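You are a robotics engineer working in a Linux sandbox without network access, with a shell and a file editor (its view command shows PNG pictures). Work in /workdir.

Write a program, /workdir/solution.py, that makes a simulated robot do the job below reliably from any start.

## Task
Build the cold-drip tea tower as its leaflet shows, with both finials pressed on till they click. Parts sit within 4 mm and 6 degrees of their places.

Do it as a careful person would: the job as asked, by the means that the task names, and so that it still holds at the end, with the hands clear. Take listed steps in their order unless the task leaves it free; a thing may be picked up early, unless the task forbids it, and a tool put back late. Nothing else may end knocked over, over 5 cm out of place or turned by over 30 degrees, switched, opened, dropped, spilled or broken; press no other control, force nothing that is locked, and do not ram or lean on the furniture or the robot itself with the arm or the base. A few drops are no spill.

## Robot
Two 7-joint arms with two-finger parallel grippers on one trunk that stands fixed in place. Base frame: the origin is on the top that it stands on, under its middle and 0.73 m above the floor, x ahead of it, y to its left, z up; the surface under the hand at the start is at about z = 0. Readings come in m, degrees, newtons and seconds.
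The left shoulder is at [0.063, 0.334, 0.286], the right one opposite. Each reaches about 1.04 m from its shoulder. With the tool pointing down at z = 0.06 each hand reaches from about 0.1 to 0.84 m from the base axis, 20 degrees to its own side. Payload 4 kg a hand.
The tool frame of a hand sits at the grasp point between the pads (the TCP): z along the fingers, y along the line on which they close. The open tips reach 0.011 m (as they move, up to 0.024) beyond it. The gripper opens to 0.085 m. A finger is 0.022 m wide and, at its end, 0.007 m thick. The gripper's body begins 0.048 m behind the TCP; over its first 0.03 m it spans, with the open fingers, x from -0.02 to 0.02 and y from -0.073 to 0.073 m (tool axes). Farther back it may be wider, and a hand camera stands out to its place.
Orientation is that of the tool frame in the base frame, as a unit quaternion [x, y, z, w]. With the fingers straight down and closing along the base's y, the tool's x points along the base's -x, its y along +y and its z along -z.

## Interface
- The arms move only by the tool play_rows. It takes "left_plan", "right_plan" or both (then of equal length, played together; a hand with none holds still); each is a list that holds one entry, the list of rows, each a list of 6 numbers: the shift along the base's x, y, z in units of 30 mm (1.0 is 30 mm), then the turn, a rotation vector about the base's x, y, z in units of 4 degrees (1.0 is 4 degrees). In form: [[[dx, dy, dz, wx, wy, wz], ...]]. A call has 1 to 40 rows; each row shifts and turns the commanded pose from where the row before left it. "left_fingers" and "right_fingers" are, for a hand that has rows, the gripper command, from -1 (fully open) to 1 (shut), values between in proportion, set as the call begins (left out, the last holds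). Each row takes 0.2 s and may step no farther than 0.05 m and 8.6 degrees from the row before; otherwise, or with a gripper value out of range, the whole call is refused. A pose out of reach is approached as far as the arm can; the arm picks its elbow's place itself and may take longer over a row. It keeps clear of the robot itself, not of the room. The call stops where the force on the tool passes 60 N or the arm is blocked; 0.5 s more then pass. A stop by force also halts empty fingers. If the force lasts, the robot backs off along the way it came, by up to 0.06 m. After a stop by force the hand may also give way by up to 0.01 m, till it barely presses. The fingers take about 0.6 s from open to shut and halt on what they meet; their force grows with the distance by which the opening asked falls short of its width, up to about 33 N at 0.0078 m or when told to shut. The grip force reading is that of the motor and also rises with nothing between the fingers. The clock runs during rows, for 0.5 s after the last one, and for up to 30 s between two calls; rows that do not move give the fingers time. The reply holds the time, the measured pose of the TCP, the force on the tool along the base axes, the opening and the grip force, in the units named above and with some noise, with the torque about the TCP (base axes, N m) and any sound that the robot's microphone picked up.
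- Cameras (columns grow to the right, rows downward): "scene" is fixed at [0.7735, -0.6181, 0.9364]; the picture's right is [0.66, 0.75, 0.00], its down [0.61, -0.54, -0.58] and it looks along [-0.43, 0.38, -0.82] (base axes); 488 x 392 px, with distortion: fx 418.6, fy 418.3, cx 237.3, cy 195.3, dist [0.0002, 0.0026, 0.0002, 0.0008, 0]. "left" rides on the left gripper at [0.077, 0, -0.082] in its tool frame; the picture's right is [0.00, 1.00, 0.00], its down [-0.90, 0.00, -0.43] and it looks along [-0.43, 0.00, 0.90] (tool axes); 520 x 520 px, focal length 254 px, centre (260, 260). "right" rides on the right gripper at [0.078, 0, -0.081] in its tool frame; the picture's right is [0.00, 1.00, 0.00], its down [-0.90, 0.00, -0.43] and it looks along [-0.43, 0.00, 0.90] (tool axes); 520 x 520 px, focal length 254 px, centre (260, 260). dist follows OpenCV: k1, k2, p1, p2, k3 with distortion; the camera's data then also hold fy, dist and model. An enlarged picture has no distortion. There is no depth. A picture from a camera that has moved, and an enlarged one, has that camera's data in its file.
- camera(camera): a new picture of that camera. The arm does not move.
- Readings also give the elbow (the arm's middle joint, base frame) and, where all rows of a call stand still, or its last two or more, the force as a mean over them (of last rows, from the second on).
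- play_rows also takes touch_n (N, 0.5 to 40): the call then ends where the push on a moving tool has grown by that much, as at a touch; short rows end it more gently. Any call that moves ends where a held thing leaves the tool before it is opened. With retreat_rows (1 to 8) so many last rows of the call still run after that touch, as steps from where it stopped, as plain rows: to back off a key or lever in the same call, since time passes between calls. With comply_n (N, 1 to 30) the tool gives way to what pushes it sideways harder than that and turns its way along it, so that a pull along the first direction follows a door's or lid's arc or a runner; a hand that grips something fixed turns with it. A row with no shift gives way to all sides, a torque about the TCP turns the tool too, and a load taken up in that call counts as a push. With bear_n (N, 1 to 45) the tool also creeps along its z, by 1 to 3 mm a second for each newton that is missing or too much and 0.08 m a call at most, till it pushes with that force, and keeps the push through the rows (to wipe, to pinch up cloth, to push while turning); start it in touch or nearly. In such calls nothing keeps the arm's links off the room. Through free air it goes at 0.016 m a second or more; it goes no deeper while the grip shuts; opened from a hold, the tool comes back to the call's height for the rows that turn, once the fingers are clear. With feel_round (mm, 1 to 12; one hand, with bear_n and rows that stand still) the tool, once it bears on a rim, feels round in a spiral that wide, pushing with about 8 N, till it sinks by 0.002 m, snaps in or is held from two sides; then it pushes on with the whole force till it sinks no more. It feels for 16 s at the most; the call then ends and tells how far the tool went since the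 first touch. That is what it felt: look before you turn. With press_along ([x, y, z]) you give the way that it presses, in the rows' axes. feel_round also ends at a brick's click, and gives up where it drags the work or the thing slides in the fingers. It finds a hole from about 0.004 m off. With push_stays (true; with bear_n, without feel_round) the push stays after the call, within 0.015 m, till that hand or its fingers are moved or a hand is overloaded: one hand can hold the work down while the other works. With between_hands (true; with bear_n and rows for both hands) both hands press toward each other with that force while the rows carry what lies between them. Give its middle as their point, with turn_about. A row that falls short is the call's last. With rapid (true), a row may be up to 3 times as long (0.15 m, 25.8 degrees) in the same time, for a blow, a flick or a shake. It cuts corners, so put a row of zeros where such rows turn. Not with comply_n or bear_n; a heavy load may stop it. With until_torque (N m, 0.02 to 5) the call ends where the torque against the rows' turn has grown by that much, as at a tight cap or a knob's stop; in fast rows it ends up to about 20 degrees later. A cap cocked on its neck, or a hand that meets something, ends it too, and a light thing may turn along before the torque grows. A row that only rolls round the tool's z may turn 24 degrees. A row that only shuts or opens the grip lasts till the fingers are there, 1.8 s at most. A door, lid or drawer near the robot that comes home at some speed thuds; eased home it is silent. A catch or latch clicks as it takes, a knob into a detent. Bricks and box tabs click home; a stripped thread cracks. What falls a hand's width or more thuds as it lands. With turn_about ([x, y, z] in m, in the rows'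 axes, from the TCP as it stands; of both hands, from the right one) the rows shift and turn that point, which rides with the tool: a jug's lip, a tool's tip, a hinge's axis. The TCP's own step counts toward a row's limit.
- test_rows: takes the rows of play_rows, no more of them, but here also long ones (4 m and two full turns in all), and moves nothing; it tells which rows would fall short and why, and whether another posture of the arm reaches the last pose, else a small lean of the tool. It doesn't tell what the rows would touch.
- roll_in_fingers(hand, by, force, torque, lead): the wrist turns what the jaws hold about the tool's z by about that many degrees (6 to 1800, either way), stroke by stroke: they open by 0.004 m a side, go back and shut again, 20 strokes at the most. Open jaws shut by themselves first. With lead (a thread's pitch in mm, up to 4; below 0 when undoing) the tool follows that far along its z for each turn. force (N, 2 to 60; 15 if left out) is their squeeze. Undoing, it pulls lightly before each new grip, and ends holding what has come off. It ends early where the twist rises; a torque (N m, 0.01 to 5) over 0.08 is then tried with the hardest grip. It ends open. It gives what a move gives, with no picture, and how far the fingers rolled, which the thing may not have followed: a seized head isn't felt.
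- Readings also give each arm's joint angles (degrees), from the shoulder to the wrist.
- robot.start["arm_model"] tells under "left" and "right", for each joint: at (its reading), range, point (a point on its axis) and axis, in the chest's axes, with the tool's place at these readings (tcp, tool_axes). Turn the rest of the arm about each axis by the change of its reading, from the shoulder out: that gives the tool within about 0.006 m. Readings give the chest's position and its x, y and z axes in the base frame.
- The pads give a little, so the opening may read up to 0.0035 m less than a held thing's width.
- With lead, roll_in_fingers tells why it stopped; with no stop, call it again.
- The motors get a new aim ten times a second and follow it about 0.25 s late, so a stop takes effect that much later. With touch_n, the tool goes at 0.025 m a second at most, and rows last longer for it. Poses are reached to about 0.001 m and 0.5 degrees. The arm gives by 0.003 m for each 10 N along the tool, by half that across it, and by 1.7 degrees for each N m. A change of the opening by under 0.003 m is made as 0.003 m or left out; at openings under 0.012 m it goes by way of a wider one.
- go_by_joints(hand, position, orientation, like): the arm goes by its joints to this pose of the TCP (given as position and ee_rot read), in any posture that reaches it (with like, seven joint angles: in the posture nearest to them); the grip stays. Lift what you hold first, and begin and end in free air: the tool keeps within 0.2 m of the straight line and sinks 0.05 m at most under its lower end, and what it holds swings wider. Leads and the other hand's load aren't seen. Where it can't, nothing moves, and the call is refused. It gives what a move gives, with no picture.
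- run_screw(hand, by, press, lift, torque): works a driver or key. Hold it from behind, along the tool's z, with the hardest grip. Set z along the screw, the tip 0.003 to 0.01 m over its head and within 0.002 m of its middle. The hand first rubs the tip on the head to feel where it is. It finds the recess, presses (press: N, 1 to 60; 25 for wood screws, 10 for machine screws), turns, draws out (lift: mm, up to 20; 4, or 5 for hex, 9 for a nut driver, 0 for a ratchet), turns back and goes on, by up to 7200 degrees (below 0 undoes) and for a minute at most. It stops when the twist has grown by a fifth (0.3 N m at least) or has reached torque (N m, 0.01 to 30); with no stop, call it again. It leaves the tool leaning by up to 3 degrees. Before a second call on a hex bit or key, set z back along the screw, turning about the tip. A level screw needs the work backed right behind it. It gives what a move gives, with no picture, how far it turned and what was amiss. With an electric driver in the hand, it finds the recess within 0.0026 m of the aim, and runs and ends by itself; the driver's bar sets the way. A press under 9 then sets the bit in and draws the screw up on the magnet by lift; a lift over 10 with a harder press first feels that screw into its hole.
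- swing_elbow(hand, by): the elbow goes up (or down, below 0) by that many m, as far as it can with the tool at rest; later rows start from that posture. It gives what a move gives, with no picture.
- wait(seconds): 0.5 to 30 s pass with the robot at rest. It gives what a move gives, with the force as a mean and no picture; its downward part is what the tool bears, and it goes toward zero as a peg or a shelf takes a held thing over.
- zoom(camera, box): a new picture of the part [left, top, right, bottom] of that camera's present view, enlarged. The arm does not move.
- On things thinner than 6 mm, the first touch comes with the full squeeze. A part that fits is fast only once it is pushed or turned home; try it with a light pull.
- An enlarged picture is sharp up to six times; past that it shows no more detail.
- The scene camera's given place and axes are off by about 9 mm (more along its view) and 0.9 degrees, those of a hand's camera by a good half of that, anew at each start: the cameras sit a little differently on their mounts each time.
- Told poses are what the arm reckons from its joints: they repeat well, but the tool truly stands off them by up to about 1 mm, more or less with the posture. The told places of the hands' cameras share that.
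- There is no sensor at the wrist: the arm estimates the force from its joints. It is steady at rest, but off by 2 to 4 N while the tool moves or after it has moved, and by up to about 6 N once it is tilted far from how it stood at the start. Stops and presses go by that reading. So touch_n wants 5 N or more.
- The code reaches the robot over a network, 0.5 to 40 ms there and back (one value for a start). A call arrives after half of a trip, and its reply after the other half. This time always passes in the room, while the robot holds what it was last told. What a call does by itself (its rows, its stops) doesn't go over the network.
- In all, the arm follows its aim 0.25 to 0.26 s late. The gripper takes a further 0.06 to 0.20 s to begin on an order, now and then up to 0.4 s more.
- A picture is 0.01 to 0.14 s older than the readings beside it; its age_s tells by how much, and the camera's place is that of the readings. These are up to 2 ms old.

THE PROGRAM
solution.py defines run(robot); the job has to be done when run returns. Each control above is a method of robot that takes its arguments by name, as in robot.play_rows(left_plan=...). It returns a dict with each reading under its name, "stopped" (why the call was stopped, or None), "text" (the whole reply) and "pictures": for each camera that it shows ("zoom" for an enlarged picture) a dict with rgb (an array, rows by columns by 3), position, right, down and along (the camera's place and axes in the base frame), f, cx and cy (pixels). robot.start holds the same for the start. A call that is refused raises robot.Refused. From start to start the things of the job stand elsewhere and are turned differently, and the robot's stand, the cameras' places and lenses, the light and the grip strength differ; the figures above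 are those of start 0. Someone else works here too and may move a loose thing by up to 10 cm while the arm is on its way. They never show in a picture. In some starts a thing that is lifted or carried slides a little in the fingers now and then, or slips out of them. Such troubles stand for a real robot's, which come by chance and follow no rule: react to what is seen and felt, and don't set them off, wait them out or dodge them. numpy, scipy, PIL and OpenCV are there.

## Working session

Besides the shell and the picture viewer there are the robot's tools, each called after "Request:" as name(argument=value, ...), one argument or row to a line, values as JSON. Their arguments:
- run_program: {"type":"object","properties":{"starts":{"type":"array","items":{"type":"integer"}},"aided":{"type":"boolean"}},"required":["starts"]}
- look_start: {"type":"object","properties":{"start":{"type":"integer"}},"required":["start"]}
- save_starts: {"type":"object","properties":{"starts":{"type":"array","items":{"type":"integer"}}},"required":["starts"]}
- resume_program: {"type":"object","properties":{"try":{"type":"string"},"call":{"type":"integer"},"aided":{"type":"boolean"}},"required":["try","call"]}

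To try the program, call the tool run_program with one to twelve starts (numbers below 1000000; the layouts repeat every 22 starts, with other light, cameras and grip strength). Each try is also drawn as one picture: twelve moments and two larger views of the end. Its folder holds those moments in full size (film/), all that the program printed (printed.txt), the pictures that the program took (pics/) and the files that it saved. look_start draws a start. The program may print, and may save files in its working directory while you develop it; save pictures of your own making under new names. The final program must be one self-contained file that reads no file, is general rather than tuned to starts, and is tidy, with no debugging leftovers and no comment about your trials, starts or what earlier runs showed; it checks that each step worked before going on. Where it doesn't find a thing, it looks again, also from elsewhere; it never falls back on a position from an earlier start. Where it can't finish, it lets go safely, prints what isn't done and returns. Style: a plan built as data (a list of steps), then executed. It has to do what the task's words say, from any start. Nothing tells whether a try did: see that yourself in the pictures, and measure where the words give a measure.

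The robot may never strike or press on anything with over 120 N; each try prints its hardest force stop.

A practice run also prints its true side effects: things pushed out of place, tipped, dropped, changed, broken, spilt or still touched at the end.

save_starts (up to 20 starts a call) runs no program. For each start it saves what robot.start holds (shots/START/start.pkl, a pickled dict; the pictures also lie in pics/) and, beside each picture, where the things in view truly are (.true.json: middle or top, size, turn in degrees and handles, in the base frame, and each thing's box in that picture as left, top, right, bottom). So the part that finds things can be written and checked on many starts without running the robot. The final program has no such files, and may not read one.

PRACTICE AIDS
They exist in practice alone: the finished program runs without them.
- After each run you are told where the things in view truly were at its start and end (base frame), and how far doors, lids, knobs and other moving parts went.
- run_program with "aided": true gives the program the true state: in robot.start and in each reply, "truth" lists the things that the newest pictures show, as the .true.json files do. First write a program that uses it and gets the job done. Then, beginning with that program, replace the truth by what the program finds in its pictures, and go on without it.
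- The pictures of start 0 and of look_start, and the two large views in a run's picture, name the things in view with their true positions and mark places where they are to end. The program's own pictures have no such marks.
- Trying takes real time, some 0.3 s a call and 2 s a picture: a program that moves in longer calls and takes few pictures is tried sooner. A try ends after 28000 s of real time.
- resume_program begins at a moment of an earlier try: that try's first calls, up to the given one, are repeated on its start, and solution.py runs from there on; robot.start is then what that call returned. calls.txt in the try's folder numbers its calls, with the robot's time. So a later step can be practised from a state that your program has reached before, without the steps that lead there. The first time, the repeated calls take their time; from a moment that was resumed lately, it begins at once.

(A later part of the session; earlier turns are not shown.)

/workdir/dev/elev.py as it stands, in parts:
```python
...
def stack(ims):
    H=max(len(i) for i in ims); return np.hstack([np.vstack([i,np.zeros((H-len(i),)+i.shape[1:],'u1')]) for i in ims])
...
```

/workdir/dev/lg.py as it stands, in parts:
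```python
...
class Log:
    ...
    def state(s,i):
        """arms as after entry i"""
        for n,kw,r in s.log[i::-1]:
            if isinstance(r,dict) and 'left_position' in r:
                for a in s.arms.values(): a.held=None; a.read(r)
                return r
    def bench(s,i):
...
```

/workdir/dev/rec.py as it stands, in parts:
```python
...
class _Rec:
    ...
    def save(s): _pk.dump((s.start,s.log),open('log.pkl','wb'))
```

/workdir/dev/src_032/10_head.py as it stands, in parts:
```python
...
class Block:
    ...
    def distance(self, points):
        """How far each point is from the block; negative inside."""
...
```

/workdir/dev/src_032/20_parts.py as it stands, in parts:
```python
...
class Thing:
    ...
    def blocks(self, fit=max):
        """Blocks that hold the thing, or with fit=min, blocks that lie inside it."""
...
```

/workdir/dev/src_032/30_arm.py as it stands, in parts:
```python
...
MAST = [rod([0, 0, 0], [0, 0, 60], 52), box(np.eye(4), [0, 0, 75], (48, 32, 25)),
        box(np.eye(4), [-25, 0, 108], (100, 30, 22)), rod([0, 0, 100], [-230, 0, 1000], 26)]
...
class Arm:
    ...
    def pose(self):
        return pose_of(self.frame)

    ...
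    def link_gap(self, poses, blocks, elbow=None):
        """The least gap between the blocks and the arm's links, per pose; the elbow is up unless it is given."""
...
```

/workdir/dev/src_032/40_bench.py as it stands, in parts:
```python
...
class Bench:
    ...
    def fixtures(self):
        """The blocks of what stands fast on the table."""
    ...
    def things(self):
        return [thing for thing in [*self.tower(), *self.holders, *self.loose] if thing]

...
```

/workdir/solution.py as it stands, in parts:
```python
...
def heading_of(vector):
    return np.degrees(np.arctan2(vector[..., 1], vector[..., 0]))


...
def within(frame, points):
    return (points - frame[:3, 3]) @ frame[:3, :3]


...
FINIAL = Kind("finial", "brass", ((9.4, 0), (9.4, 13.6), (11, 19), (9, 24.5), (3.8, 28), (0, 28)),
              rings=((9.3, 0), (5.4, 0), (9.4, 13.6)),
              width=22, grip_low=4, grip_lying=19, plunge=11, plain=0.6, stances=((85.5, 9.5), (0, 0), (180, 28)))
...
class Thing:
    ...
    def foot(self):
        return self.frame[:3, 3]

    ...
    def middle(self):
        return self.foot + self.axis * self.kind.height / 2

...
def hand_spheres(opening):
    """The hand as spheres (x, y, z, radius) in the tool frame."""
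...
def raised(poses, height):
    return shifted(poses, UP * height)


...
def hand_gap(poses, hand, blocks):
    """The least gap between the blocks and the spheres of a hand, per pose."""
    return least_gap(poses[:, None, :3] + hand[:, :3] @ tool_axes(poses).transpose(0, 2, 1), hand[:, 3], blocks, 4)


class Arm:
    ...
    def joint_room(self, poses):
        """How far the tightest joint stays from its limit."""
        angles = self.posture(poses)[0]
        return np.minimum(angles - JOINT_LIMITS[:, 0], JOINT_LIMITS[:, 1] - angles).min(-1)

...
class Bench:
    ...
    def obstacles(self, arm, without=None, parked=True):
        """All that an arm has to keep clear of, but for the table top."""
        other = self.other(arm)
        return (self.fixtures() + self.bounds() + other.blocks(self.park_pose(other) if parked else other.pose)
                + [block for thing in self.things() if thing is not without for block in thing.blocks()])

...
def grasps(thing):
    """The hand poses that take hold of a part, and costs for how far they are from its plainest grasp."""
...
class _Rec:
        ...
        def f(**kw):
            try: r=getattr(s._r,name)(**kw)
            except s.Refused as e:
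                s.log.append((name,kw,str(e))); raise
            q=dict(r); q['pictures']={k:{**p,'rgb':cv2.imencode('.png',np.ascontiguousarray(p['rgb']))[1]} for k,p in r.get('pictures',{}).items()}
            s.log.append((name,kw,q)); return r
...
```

View /workdir/runs/034_start233/film.png

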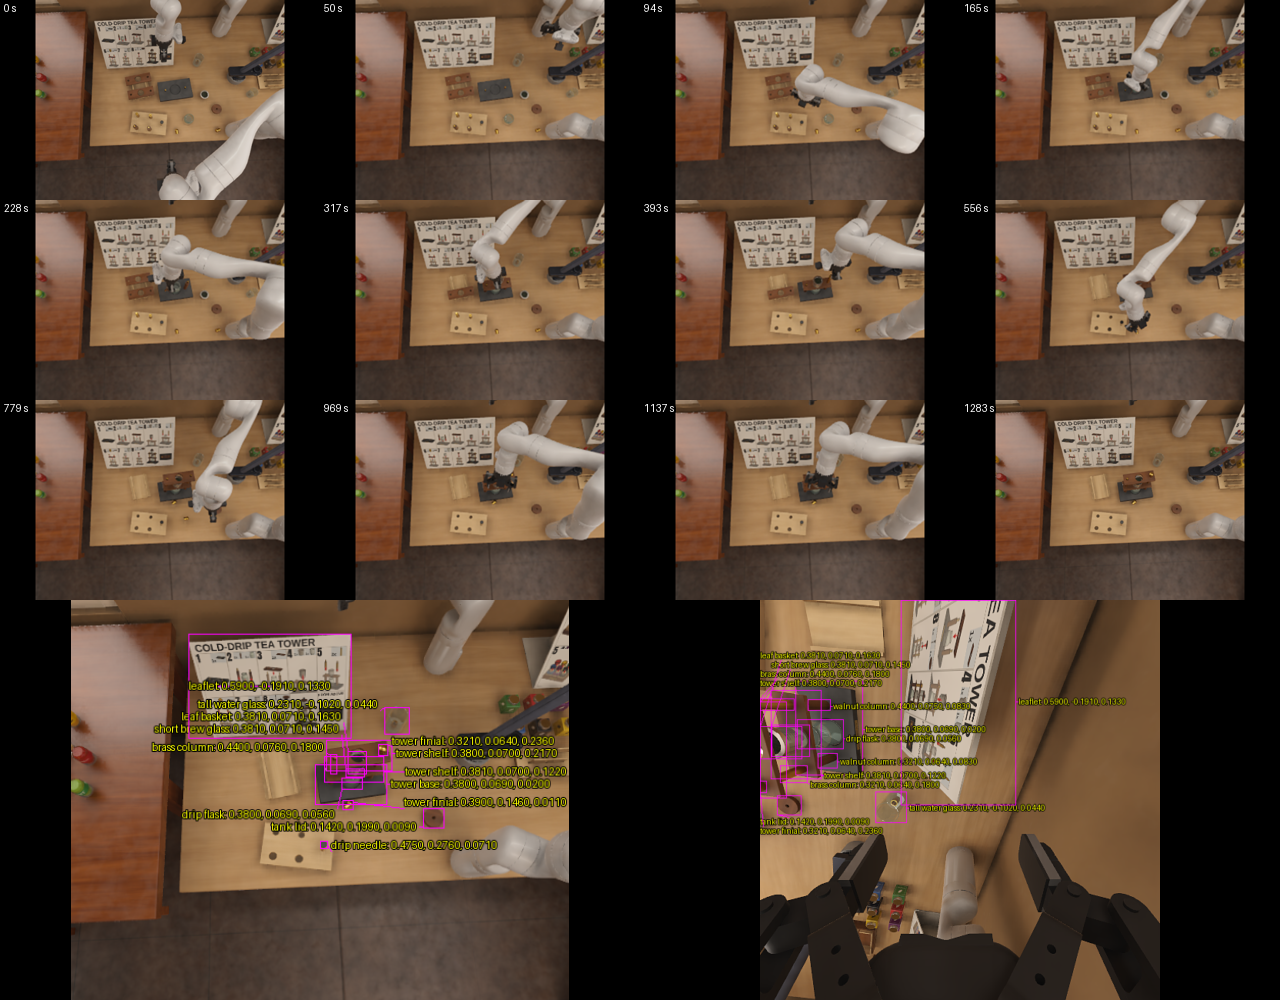

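```bash
cd /workdir/dev; python3 lg.py 034_start233 700 830 | grep -v "   fit" | cut -c1-200 | head -90
```

```text
700 zoom right [123, 122, 375, 374]
703 ## seat panel 6: seat the finial (first)
704 ## shift 
705 ## pick 
706 play r 14 {'fingers': 0.06} t504 [168.7 321.8 160.   -7.7  44.2] o39.7 f [-3.  1. -2.] q3 -15  
707 zoom right [209, 74, 295, 160]
740 play r 17 {'touch_n': 8} t509 [168.4 324.5  76.3  -4.4  44. ] o39.7 f [-3.  0.  0.] q3 -15  
741 zoom right [211, 178, 297, 264]
744 play r 1  t510 [168.1 325.3  76.2  -3.9  44. ] o39.7 f [-2. -1. -1.] q3 -14  
745 play r 10 {'touch_n': 8} t512 [167.9 325.   26.7  -3.4  43.9] o39.7 f [-2. -0. -0.] q3 -14  
746 zoom right [210, 261, 296, 347]
749 play r 1  t513 [167.9 325.   27.   -3.4  43.9] o39.7 f [-2. -0. -0.] q3 -14  
750 play r 1 {'fingers': 1.0} t514 [168.1 325.1  27.5  -3.4  44. ] o21.1 f [-2.  0.  0.] q3 -14  
751 play r 5  t516 [168.1 325.3  76.5  -3.5  43.9] o21.1 f [-3.  1. -2.] q3 -14  
752 ## put_down 
753 play r 40  t524 [282.2 220.5 139.  155.7 -35.8] o0.0 f [-1.  1. -2.] q3 -47 stopped in row 37 (right hand): the held thing lef ['heard: thud']
754 wait r 0 {'seconds': 1} t525 [282.1 220.7 139.2 155.5 -35.7] o0.0 f [-2.  0. -2.] q3 -47  
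755 !! {'text': 'the finial is not where it was', 'where': ['seat', 'fetch', 'shift', 'put_down', 'go', 'arrive', 'check_hold']}
756 ## recover the finial is not where it was
757 play r 13 {'touch_n': 15} t528 [282.  220.4 199.1 155.5 -35.6] o0.0 f [-2. -1. -2.] q3 -48  
758 ## search 
759 play r 24 {'fingers': -1.0} t534 [277.5 224.2 265.5  -5.9  15.2] o85.3 f [-1. -1. -2.] q3 1  
760 camera right 
762 play r 12 {'fingers': -1.0} t537 [224.9 109.7 233.9  69.3 -15.4] o85.3 f [ 1.  1. -0.] q3 -13  
763 camera right 
765 play r 4 {'fingers': -1.0} t538 [248.3 170.6 277.7  69.3   0.2] o85.3 f [-1.  0. -1.] q3 -12  
766 camera right 
768 play r 12 {'fingers': -1.0} t541 [318.4 191.4 258.2 144.5   0.1] o85.3 f [-1.  2.  0.] q3 -26  
769 camera right 
771 ## seat panel 6: seat the finial (first)
772 ## shift 
773 ## pick 
774 play r 31 {'fingers': 0.06} t556 [390.2 309.8 160.3 -59.5  22. ] o39.7 f [-0.  0. -1.] q3 6  
775 zoom right [209, 137, 295, 223]
808 camera right 
811 play r 17 {'touch_n': 8} t561 [389.8 311.6  78.7 -62.4  21.9] o39.7 f [-1. -0. -1.] q3 6  
812 zoom right [206, 201, 292, 287]
815 !! {'text': 'the finial is not where it was', 'where': ['seat', 'fetch', 'shift', 'pick', 'take_hold', 'sight']}
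816 ## recover the finial is not where it was
817 play r 13 {'touch_n': 15} t564 [389.9 311.2 138.2 -62.4  21.9] o39.7 f [-2.  2. -2.] q3 6  
818 ## search 
819 play r 19 {'fingers': -1.0} t570 [340.4 282.5 258.2  38.4  -0.1] o84.9 f [-1. -1. -2.] q3 -2  
820 camera right 
822 play r 5 {'fingers': -1.0} t572 [331.6 208.  233.6  63.3 -15.2] o84.9 f [-0. -0. -1.] q3 -7  
823 camera right 
825 play r 2 {'fingers': -1.0} t572 [329.6 203.5 252.4  63.1 -15. ] o84.9 f [-0.  1.  0.] q3 -7  
826 camera right 
828 play r 8 {'fingers': -1.0} t575 [437.3 205.  232.8 113.2 -14.9] o84.9 f [-0.  0. -1.] q3 -24  
829 camera right 
```

```bash
cd /workdir/dev; python3 lg.py 034_start215 960 1110 | grep -v "   fit" | cut -c1-220 | head -70; cat tail.py; cat ov.py | head -30
```

```text
960 play r 1  t599 [393.7  94.6 282.5  45.3   0. ] o0.0 f [-0. -0. -0.] q3 1  
961 play r 21 {'touch_n': 18} t604 [394.2  95.6 274.5  45.3  -0.4] o0.0 f [-0.  0.  0.] q3 0 stopped in row 19 (right hand): the force on the t ['heard: snap']
962 play r 2  t604 [393.8  95.3 306.1  44.8   0.3] o0.0 f [ 0.  0. -2.] q3 0  
963 ## seat panel 6: seat the finial (second)
964 ## shift 
965 ## pick 
966 play r 17 {'fingers': 0.06} t611 [ 41.7 137.6 158.7   5.8  30.5] o39.9 f [-1. -2. -2.] q3 -3  
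967 zoom right [217, 111, 303, 197]
1000 camera right 
1002 play r 17 {'touch_n': 8} t616 [ 42.  137.9  77.9   7.8  30. ] o39.9 f [-1. -1. -1.] q3 -4  
1003 zoom right [218, 193, 304, 279]
1006 play r 1  t617 [ 40.7 138.   77.8   7.4  30. ] o39.9 f [-1. -1. -1.] q3 -4  
1007 play r 10 {'touch_n': 8} t620 [ 41.1 138.3  27.7   7.4  30. ] o39.9 f [-0. -2. -1.] q3 -5  
1008 zoom right [219, 270, 305, 356]
1011 play r 1  t620 [ 41.1 138.3  27.8   7.4  30. ] o39.9 f [-0. -2. -1.] q3 -5  
1012 play r 1 {'fingers': 1.0} t622 [ 41.1 138.3  28.    7.4  30. ] o21.3 f [-0. -2. -0.] q3 -5  
1013 play r 6  t623 [ 41.5 138.3  77.3   7.4  30. ] o21.3 f [ 1. -1. -3.] q3 -4  
1014 ## put_down 
1015 play r 27  t630 [ 45.3 126.9 135.6 175.3 -43.2] o21.3 f [-1. -3. -2.] q3 -52  
1016 play r 6  t632 [ 46.1 146.1  85.  209.8 -55.2] o20.9 f [-2. -1. -3.] q3 -52  
1017 ## lower 
1018 !! {'text': 'no clear path for the right hand', 'where': ['seat', 'fetch', 'shift', 'put_down', 'lower', 'check_links', 'refuse']}
1019 ## recover no clear path for the right hand
1020 play r 12 {'touch_n': 15} t635 [ 46.5 146.1 145.7 209.8 -55. ] o20.9 f [-1. -2. -4.] q3 -54  
1021 ## put_down 
1022 play r 38  t644 [ 42.1 139.5  79.4   7.4  30.2] o20.9 f [ 1. -2. -2.] q3 7  
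1023 ## lower 
1024 play r 19 {'touch_n': 8} t648 [ 40.3 137.6  28.    7.5  30.1] o20.9 f [-1. -2. -1.] q3 5 stopped in row 19 (right hand): the force on the t 
1025 wait r 0 {'seconds': 1} t650 [ 40.2 137.6  28.    7.5  30.1] o20.9 f [-1. -2. -2.] q3 5  
1026 ## let_go 
1027 play r 1 {'fingers': 0.06} t651 [ 40.2 137.6  27.9   7.5  30.1] o39.9 f [-1. -2. -2.] q3 5  
1028 play r 5  t652 [ 40.2 137.3  68.7   7.5  30. ] o40.3 f [-1. -1. -4.] q3 6  
1029 play r 26  t658 [ 429.3 -244.6  429.7   12.6   -0. ] o40.3 f [-0. -0. -2.] q3 26  
1030 ## search 
1031 ## seat panel 6: seat the finial (second)
1032 ## shift 
1033 ## pick 
1034 play r 24 {'fingers': 0.06} t666 [ 41.8 140.3 159.1  27.6  37.9] o40.3 f [-1. -2. -3.] q3 5  
1035 zoom right [217, 90, 303, 176]
1068 camera right 
1070 play r 17 {'touch_n': 8} t672 [ 42.9 144.4  77.5  27.6  37.8] o40.3 f [-1. -2. -2.] q3 6  
1071 zoom right [218, 184, 304, 270]
1074 play r 1  t672 [ 42.9 143.2  77.6  27.1  37.8] o40.3 f [-1. -2. -3.] q3 6  
1075 play r 10 {'touch_n': 8} t675 [ 43.  143.8  27.8  27.2  37.9] o40.3 f [-1. -2. -3.] q3 5  
1076 zoom right [218, 267, 304, 353]
1079 play r 1  t676 [ 43.1 143.9  28.2  27.2  37.9] o39.9 f [-1. -2. -3.] q3 5  
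1080 play r 1 {'fingers': 1.0} t677 [ 43.1 143.9  28.1  27.1  37.9] o21.3 f [-1. -2. -2.] q3 5  
1081 play r 6  t679 [ 42.7 143.5  77.6  27.2  37.8] o21.3 f [-0. -2. -3.] q3 6  
1082 ## put_down 
1083 play r 31  t686 [333.8 272.2  88.4 150.1 -47.5] o21.3 f [-1. -2. -4.] q3 -41  
1084 ## lower 
1085 play r 22 {'touch_n': 8} t691 [335.4 272.9  32.1 150.1 -47. ] o21.3 f [ 0. -1. -2.] q3 -40 stopped in row 22 (right hand): the force on the t 
1086 wait r 0 {'seconds': 1} t692 [334.2 272.5  32.2 150.1 -47. ] o21.3 f [ 1. -2. -2.] q3 -40  
1087 !! {'text': 'no clear path for the right hand', 'where': ['seat', 'fetch', 'shift', 'put_down', 'lower', 'arrive', 'refuse']}
1088 ## recover no clear path for the right hand
1089 play r 13 {'touch_n': 15} t696 [333.1 272.1  92.1 150.1 -47. ] o21.3 f [-1. -1. -1.] q3 -41  
1090 ## put_down 
1091 play r 33  t703 [ 41.6 143.4  77.4  26.9  38. ] o21.3 f [-1.  0. -3.] q3 -11  
1092 ## lower 
1093 play r 18 {'touch_n': 8} t707 [ 41.4 143.4  28.8  27.   38.2] o21.3 f [-1. -1. -3.] q3 -11 stopped in row 18 (right hand): the force on the t 
1094 wait r 0 {'seconds': 1} t709 [ 41.5 143.5  29.   26.9  38.2] o21.3 f [-1. -1. -3.] q3 -11  
1095 ## let_go 
1096 play r 1 {'fingers': 0.06} t710 [ 41.5 143.5  29.   26.9  38.2] o39.5 f [-1. -1. -3.] q3 -11  
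1097 play r 5  t712 [ 41.7 143.7  69.1  26.9  38.1] o39.5 f [-2. -2. -2.] q3 -11  
1098 play r 28  t718 [ 430.1 -245.5  430.2   12.9   -0.2] o39.5 f [ 1. -1. -2.] q3 26  
1099 ## search 
1100 ## seat panel 6: seat the finial (second)
1101 ## shift 
1102 ## pick 
1103 play r 31 {'fingers': 0.06} t727 [ 41.7 144.5 158.7 207.2 -42.2] o39.5 f [-1. -2. -2.] q3 -20  

# ---- dev only
_run=run; _LOG=[]
def _wrap_fit():
    global fit
    f0=fit
    def fit(views,things,freedoms,blocks):
        b=[t.frame.copy() for t in things]; q=f0(views,things,freedoms,blocks)
        fr=sys._getframe(1)
        while fr.f_code.co_name in('fit_any_way','fit_loose','fit_resting','fit_best','fit_tower','<listcomp>'): fr=fr.f_back
        who=fr.f_code.co_name
        if who!='find': _R.log.append(('fit',dict(who=who,q=q,kinds=[t.kind.name for t in things],before=b,after=[t.frame.copy() for t in things],freedoms=np.array(freedoms,float),views=[v.n for v in views],blocks=[(x.frame,x.half,x.round) for x in blocks]),None))
        return q
import sys,traceback
def run(robot):
    global _R
    _R=_Rec(robot); _wrap_fit()
    p0=Rig.picture
    def picture(s,arm,around=None,margin=0):
        v=p0(s,arm,around,margin); v.n=len(_R.log)-1
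        _R.log.append(('view',dict(n=v.n,mount=arm.mount.copy(),datum=arm.datum.copy(),camera=arm.camera.copy(),held=arm.held and (arm.held.kind.name,arm.held.frame.copy())),None)); return v
    Rig.picture=picture
    def mark(name):
        m=getattr(Builder,name)
        def w(s,*a,**k):
            b=s.bench
            _R.log.append(('mark',dict(name=name,arg=str(a[0]) if a and isinstance(a[0],(Step,Exception)) else '',things=[(t.kind.name,t.frame.copy()) for t in b.things()],nbuilt=len(b.built),held=[(x.name,x.held.kind.name,x.held.frame.copy()) for x in b.arms if x.held],edge=b.edge,leaflet=b.leaflet and b.leaflet.frame,mounts={x.name:x.mount.copy() for x in b.arms}),None))
            try: return m(s,*a,**k)
            except Setback as e:
                if name in('seat','press','get_ready','recover'): _R.log.append(('setback',dict(text=str(e),where=[f'{f.name}' for f in traceback.extract_tb(e.__traceback__) if f.name!='w']),None))
                raise
        setattr(Builder,name,w)
    for n in ('get_ready','seat','press','recover','pick','line_up','let_go','shift','search','put_down','find_tower','stand_back','lower'):
        if hasattr(Builder,n): mark(n)
    try: _run(_R)
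    finally:
        _R.save(); print('t',[r['time'] for _,_,r in _R.log if isinstance(r,dict) and 'time' in r][-1],'real',round(_tm.time()-_R.t0))
import sys,glob,pickle,json,time; sys.path.insert(0,'/workdir/dev')
from layouts import *
def corners(b):
    if b.round: P=np.vstack([circle(b.half[0],z,count=32) for z in (-b.half[2],b.half[2])])
    else: P=np.array(list(itertools.product(*[(-h,h) for h in b.half])))
    return placed(b.frame,P)
def draw_blocks(v,im,blocks,col=(0,255,0),k=1):
    for b in blocks:
        P=corners(b); P=P[within(v.frame,P)[:,2]>3]
        if len(P)<3: continue
        uv=np.clip((v.project(P)+0.5)*k-0.5,-3000,3000)
        cv2.polylines(im,[cv2.convexHull((uv*16).astype(np.int32))],True,col,1,cv2.LINE_AA,4)
def old_view(name,st,mount):
    d=pickle.load(open(name+'.pkl','rb')); h='left' if 'left_position' in d['tool'] else 'right'
    a=Arm(h,st); a.read(d['tool']); a.mount=mount; d['rgb']=cv2.imread(name+'.png')[:,:,::-1]; v=View(d,a); v.truth=d['truth']; return v
def sheet(ims,c,fn='/workdir/dev/a.png'):
    ims=list(ims)
    while len(ims)%c: ims.append(ims[0]*0)
    cv2.imwrite(fn,np.vstack([np.hstack(ims[i:i+c]) for i in range(0,len(ims),c)]))
ALL=dict(NAMES); ALL.update({'column rack':RACK,'shelf rest':REST})
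def decode(p): return {**p,'rgb':cv2.imdecode(p['rgb'],1)}
def true_things(T):
    out=[]
    for t in T:
        if t['name'] in ALL:
            k=ALL[t['name']]; c=np.array(t['centre'])*1000.
            f=frame_at(c,t['yaw']+180,t['tilt']) if t['tilt']>30 else frame_at(c,t['yaw'])
            f[:3,3]=c-f[:3,2]*k.height/2
            if k in (RACK,REST): f[2,3]=0
            th=Thing(k,f)
```

```bash
cd /workdir/dev; cat > t58.py <<'E'
from lg import *
import sys
rows=[]
for g in sys.argv[1:]:
  for d in sorted(glob.glob('/workdir/runs/'+g)):
    run=d.split('/')[-1]
    try: L=Log(run)
    except Exception as e: continue
    b=None
    for i,(n,kw,r) in enumerate(L.log):
        if n=='mark' and kw['leaflet'] is not None: b=L.bench(i)
        if b and isinstance(r,dict) and n in('play_rows','go_by_joints'):
            h=kw.get('hand') or ('left' if 'left_plan' in kw else 'right'); L.state(i); A=L.arms[h]
            el=1000*np.array(r[h+'_elbow'])
            fx=b.fixtures()
            gl=A.link_gap(A.pose[None],fx[-2:],el[None])[0]; gm=A.link_gap(A.pose[None],MAST,el[None])[0]
            gt=A.link_gap(A.pose[None],[x for t in b.things() for x in t.blocks()],el[None])[0]
            lean='leant' in r['text']
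            if min(gl,gm,gt)<6 or lean: rows.append((run,i,h,round(gl),round(gm),round(gt),lean,el.round(),A.pose.round(),round(A.joints[2])))
for r in rows: print(*r)
E
python3 t58.py '029*' '032*' '033*' '034*' | tail -70
```

```text
029_start104 979 left 60 -7 60 False [-67.  93. 610.] [227. -47. 174.  23. -39.] 44
029_start115 1075 left 60 -22 60 False [-85.  87. 597.] [ 168. -114.  144.  -46.   -8.] 69
032_start140 703 left 60 60 4 False [234.  60. 558.] [270. 219.  27. -90.  44.] 2
032_start140 707 left 60 60 4 False [233.  60. 558.] [270. 218.  27. -90.  44.] 2
032_start140 708 left 60 60 4 False [234.  60. 558.] [270. 218.  27. -90.  44.] 2
033_start151 815 right 60 -11 60 False [-34. -59. 594.] [122. 142. 187.  26.   9.] 59
033_start151 816 right 60 -7 60 False [ -6. -21. 564.] [122. 162. 160.  30.  15.] 53
033_start151 850 right 60 -8 60 False [ -8. -22. 565.] [122. 157. 160.  30.  15.] 54
034_start159 1076 left 60 -18 60 False [-64.  79. 600.] [ 170. -112.  152.  -32.   -4.] 66
034_start159 1077 left 60 -12 60 False [-19.  36. 577.] [ 122. -122.  161.  -45.   15.] 54
034_start160 900 right 60 -10 60 False [-24. -47. 586.] [265. 272. 160.  30. -50.] 28
034_start161 994 right 60 4 60 False [  4. -22. 567.] [196. 157.  87.  75.   0.] 47
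034_start161 998 right 60 4 60 False [  4. -22. 568.] [197. 158.  87.  75.  -0.] 47
034_start161 999 right 60 1 60 False [ 11.   4. 537.] [197. 157.  27.  75.   0.] 43
034_start161 1003 right 60 1 60 False [ 11.   4. 537.] [197. 157.  27.  75.  -0.] 43
034_start161 1004 right 60 1 60 False [ 11.   4. 537.] [197. 157.  27.  75.  -0.] 43
034_start161 1005 right 60 4 60 False [  4. -22. 568.] [197. 157.  87.  75.  -0.] 47
034_start215 1085 right 56 60 37 True [ 406. -103.  363.] [335. 273.  32. 150. -47.] -40
034_start215 1089 right 60 60 60 True [ 400. -110.  401.] [333. 272.  92. 150. -47.] -41
034_start215 1144 right 60 60 5 False [243. -14. 495.] [ 42. 141.  27. 194. -42.] -18
034_start215 1148 right 60 60 5 False [243. -14. 496.] [ 42. 141.  27. 194. -42.] -18
034_start215 1149 right 60 60 5 False [243. -14. 496.] [ 42. 141.  27. 194. -42.] -18
034_start233 1054 right 60 -20 60 False [-11.  -2. 540.] [306. 272.  88.  30. -48.] 31
034_start233 1149 right 60 3 60 False [-45. -88. 614.] [310. 243. 250.  26. -50.] 47
034_start241 1016 left 60 5 60 False [-113.  122.  608.] [-50. 278.  29. 232.  30.] -11
034_start241 1075 left 60 60 5 False [309. 125. 556.] [209. -30.  26.  41.  44.] 8
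034_start241 1079 left 60 60 4 False [309. 125. 556.] [208. -30.  26.  41.  44.] 8
034_start241 1080 left 60 60 4 False [309. 125. 556.] [208. -30.  26.  41.  44.] 8
```

```bash
cd /workdir/dev; cat > t59.py <<'E'
from lg import *
L=Log('034_start233')
idx=[i for i,(n,kw,r) in enumerate(L.log) if n=='mark' and kw['name']=='shift']
for i in idx[-3:]:
    b=L.bench(i); f=[t for t in b.loose if t.kind is FINIAL and t.foot[2]<50][0]
    print(i,f.middle.round(1),round(f.lean),round(heading_of(f.axis)),within(b.base.frame,f.middle).round(1),round(b.base.heading))
poses,odd=grasps(f)
for arm in b.arms:
    bl=b.obstacles(arm,f); hand=hand_spheres(40)
    col=np.stack([raised(poses,h) for h in np.linspace(0,50,4)],1)
    room=arm.joint_room(col).min(1); sp=col.reshape(-1,5)
    hg=hand_gap(sp,hand,bl).reshape(-1,4).min(1); lg=arm.link_gap(sp,bl).reshape(-1,4).min(1)
    o=np.argsort(-np.minimum(hg,lg)-100*(room>0))[:6]
    for k in o: print(arm.name,poses[k].round(),round(room[k]),hg[k].round(1),lg[k].round(1))
E
python3 t59.py; grep -n " 69[0-9]\.[0-9]" ../runs/034_start215/calls.txt | head; head -3 ../runs/034_start215/calls.txt; cp ../solution.py /tmp/sol_dev.py
```

```text
1824 [392.5 143.1  10.6] 86 24 [19.1 70.5 10.6] 6
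1842 [391.7 149.9  14. ] 0 0 [18.9 77.4 14. ] 6
1889 [397.4 145.9  10.6] 86 29 [24.2 72.7 10.6] 6
left [408. 155.  27. 229. -42.] 4 -7.8 60.0
left [405. 152.  28. 229. -30.] 10 -8.5 60.0
left [395. 149.  29. 119.  22.] 4 -8.8 60.0
left [404. 151.  29.  49.  22.] 30 -10.6 60.0
left [405. 150.  29.  29.  22.] 38 -10.8 60.0
left [410. 153.  27.  29.  44.] 34 -10.9 60.0
right [392. 155.  27. 119.  44.] 9 -5.5 60.0
right [393. 154.  27. 299. -42.] 12 -5.9 60.0
right [393. 153.  28. 119.  38.] 17 -6.7 60.0
right [396. 148.  28. 119.  15.] 41 -8.3 60.0
right [395. 151.  28. 119.  30.] 27 -8.5 60.0
right [395. 151.  28. 299. -30.] 24 -8.5 60.0
407:407 691.0 s play_rows
408:408 692.5 s wait
409:409 695.6 s play_rows
1 0.9 s play_rows
2 1.9 s play_rows
3 8.6 s go_by_joints
```

```bash
cd /workdir; cat > solution.py <<'E'
def run(robot):
    print(robot.start["text"][:600])
    r=robot.camera(camera="scene")
    robot.zoom(camera="scene", box=[150,0,488,270])
E
```

```text
(no output)
```

Request:
resume_program(
  try="034_start215",
  call=407,
)

```text
start 215: the program ran to its end; ended at 691 s after 2 calls; force stops 0; side effects: tower finial is still touched; drip tower leaflet is still touched; picture: runs/035_start215/film.png
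truly, at the start (base frame, m): tower base middle [0.333, 0.097, 0.02], turned 179.0 degrees; drip flask middle [0.315, -0.065, 0.04], turned 112.0 degrees; walnut column middle [0.651, 0.237, 0.067], turned 177.0 degrees; brass column middle [0.647, 0.167, 0.059], turned 177.0 degrees; tower shelf middle [0.604, 0.065, 0.021], turned -158.0 degrees; walnut column middle [0.576, 0.241, 0.067], turned 177.0 degrees; brass column middle [0.572, 0.171, 0.059], turned 177.0 degrees; tower shelf middle [0.637, -0.019, 0.021], turned -158.0 degrees; short brew glass middle [0.172, 0.097, 0.032], turned 113.0 degrees; leaf basket middle [0.238, 0.229, 0.024], turned -172.0 degrees; tall water glass middle [0.111, -0.003, 0.044], turned 67.0 degrees; tank lid middle [0.109, 0.211, 0.009], turned -100.0 degrees; drip needle middle [0.509, 0.21, 0.071], turned 177.0 degrees; tower finial middle [0.107, 0.102, 0.011], turned -120.0 degrees; leaflet middle [0.425, -0.289, 0.133], turned 171.0 degrees; shelf rest middle [0.62, 0.023, 0.008], turned -158.0 degrees
truly, at the end (base frame, m): tower base middle [0.333, 0.097, 0.02], turned 179.0 degrees; drip flask middle [0.334, 0.097, 0.056], turned 111.0 degrees; walnut column middle [0.393, 0.095, 0.083], turned -139.0 degrees; tower shelf middle [0.333, 0.097, 0.217], turned 179.0 degrees; walnut column middle [0.273, 0.097, 0.083], turned 131.0 degrees; brass column middle [0.273, 0.097, 0.18], turned -171.0 degrees; tower shelf middle [0.334, 0.097, 0.122], turned 179.0 degrees; short brew glass middle [0.334, 0.098, 0.145], turned 7.0 degrees; leaf basket middle [0.333, 0.098, 0.163], turned -179.0 degrees; tall water glass middle [0.111, -0.003, 0.044], turned 67.0 degrees; tank lid middle [0.109, 0.211, 0.009], turned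 -100.0 degrees; drip needle middle [0.509, 0.21, 0.071], turned 177.0 degrees; tower finial middle [0.393, 0.095, 0.236], turned -12.0 degrees; tower finial middle [0.32, 0.28, 0.016], turned -49.0 degrees; column rack middle [0.581, 0.206, 0.033], turned 177.0 degrees; shelf rest middle [0.62, 0.023, 0.008], turned -158.0 degrees
time: 691.0
left_position: [0.2259, 0.6717, 0.4297]
left_ee_rot: [0.849, 0.528, -0.006, 0.003]
left_wrist_force: [0.4, -1.6, -1.1]
left_moment: [0.29, 0.17, 0.02]
left_opening: 0.0334
left_gripper_force: 0.1
left_joint angles: [-59.4, 9.6, 6.1, 73.3, -0.9, 97.8, 1.5]
left_elbow: [0.0919, 0.394, 0.7009]
right_position: [0.3351, 0.2729, 0.032]
right_ee_rot: [0.236, 0.886, 0.104, -0.385]
right_wrist_force: [0.2, -1.3, -2.1]
right_moment: [0.2, 0.18, -0.22]
right_opening: 0.0213
right_gripper_force: 45.2
right_joint angles: [34.3, 80.0, -40.4, 43.9, -6.1, 71.8, 105.4]
right_elbow: [0.4058, -0.103,
```

```bash
cd /workdir; cp /tmp/sol_dev.py solution.py; ls runs/035_start215/pics | tail -4; cd dev; cat > t60.py <<'E'
from lg import *
import sys
rows=[]
for g in sys.argv[1:]:
  for d in sorted(glob.glob('/workdir/runs/'+g)):
    run=d.split('/')[-1]
    try: L=Log(run)
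    except Exception as e: continue
    b=None; best=None
    for i,(n,kw,r) in enumerate(L.log):
        if n=='mark' and kw['leaflet'] is not None: b=L.bench(i)
        if b and isinstance(r,dict) and n in('play_rows','go_by_joints') and 'right_elbow' in r:
            L.state(i); A=L.arms['right']
            el=1000*np.array(r['right_elbow']); ts=np.linspace(0,1,21)
            P=el+(A.shoulder-el)*ts[:,None]
            D=np.min([x.distance(P) for x in b.fixtures()[-2:]],0)
            row=(round(D.min()),ts[D.argmin()].round(2),run,i,'leant' in r['text'],el.round(),A.joints[:3].round())
            if best is None or row[0]<best[0]: best=row
            if row[4]: print(*row)
    rows.append(best)
for r in sorted(rows,key=lambda r:r[0])[:12]: print(*r)
E
python3 t60.py '029*' '032*' '033*' '034*'; python3 - <<'E'
from PIL import Image
import glob
fs=sorted(glob.glob('/workdir/runs/035_start215/pics/*.png'))[-2:]
print(fs)
W=Image.new('RGB',(1464,588))
for k,f in enumerate(fs): W.paste(Image.open(f).convert('RGB').resize((732,588)),(732*k,0))
W.save('/workdir/dev/a.png')
E
```

```text
453_scene.json
453_scene.png
454_zoom.json
454_zoom.png
71 0.7 034_start215 1085 True [ 406. -103.  363.] [ 34.  80. -40.]
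77 0.7 034_start215 1089 True [ 400. -110.  401.] [ 34.  75. -41.]
71 0.7 034_start215 1085 True [ 406. -103.  363.] [ 34.  80. -40.]
85 0.75 033_start149 314 False [ 393. -159.  478.] [28. 63. -0.]
87 0.75 029_start127 305 False [ 391. -158.  480.] [28. 62. -0.]
105 0.9 034_start158 354 False [ 344. -345.  596.] [-2. 42. -1.]
108 1.0 033_start151 109 False [ 123. -358.  701.] [-19.   9.  15.]
110 0.25 032_start145 882 False [409. -97. 310.] [ 34.  87. -12.]
112 0.95 033_start150 628 False [ 315. -406.  612.] [-16.  39.   0.]
115 0.9 032_start146 316 False [ 339. -431.  584.] [-19.  45.   1.]
117 0.5 032_start140 954 False [365. -46. 344.] [ 44.  83. -48.]
121 1.0 032_start142 112 False [ 128. -352.  700.] [-13.   9.  23.]
129 1.0 029_start132 112 False [ 116. -366.  701.] [-28.   9.   4.]
129 1.0 033_start154 110 False [ 128. -349.  701.] [-10.   9.  27.]
['/workdir/runs/035_start215/pics/453_scene.png', '/workdir/runs/035_start215/pics/454_zoom.png']
```

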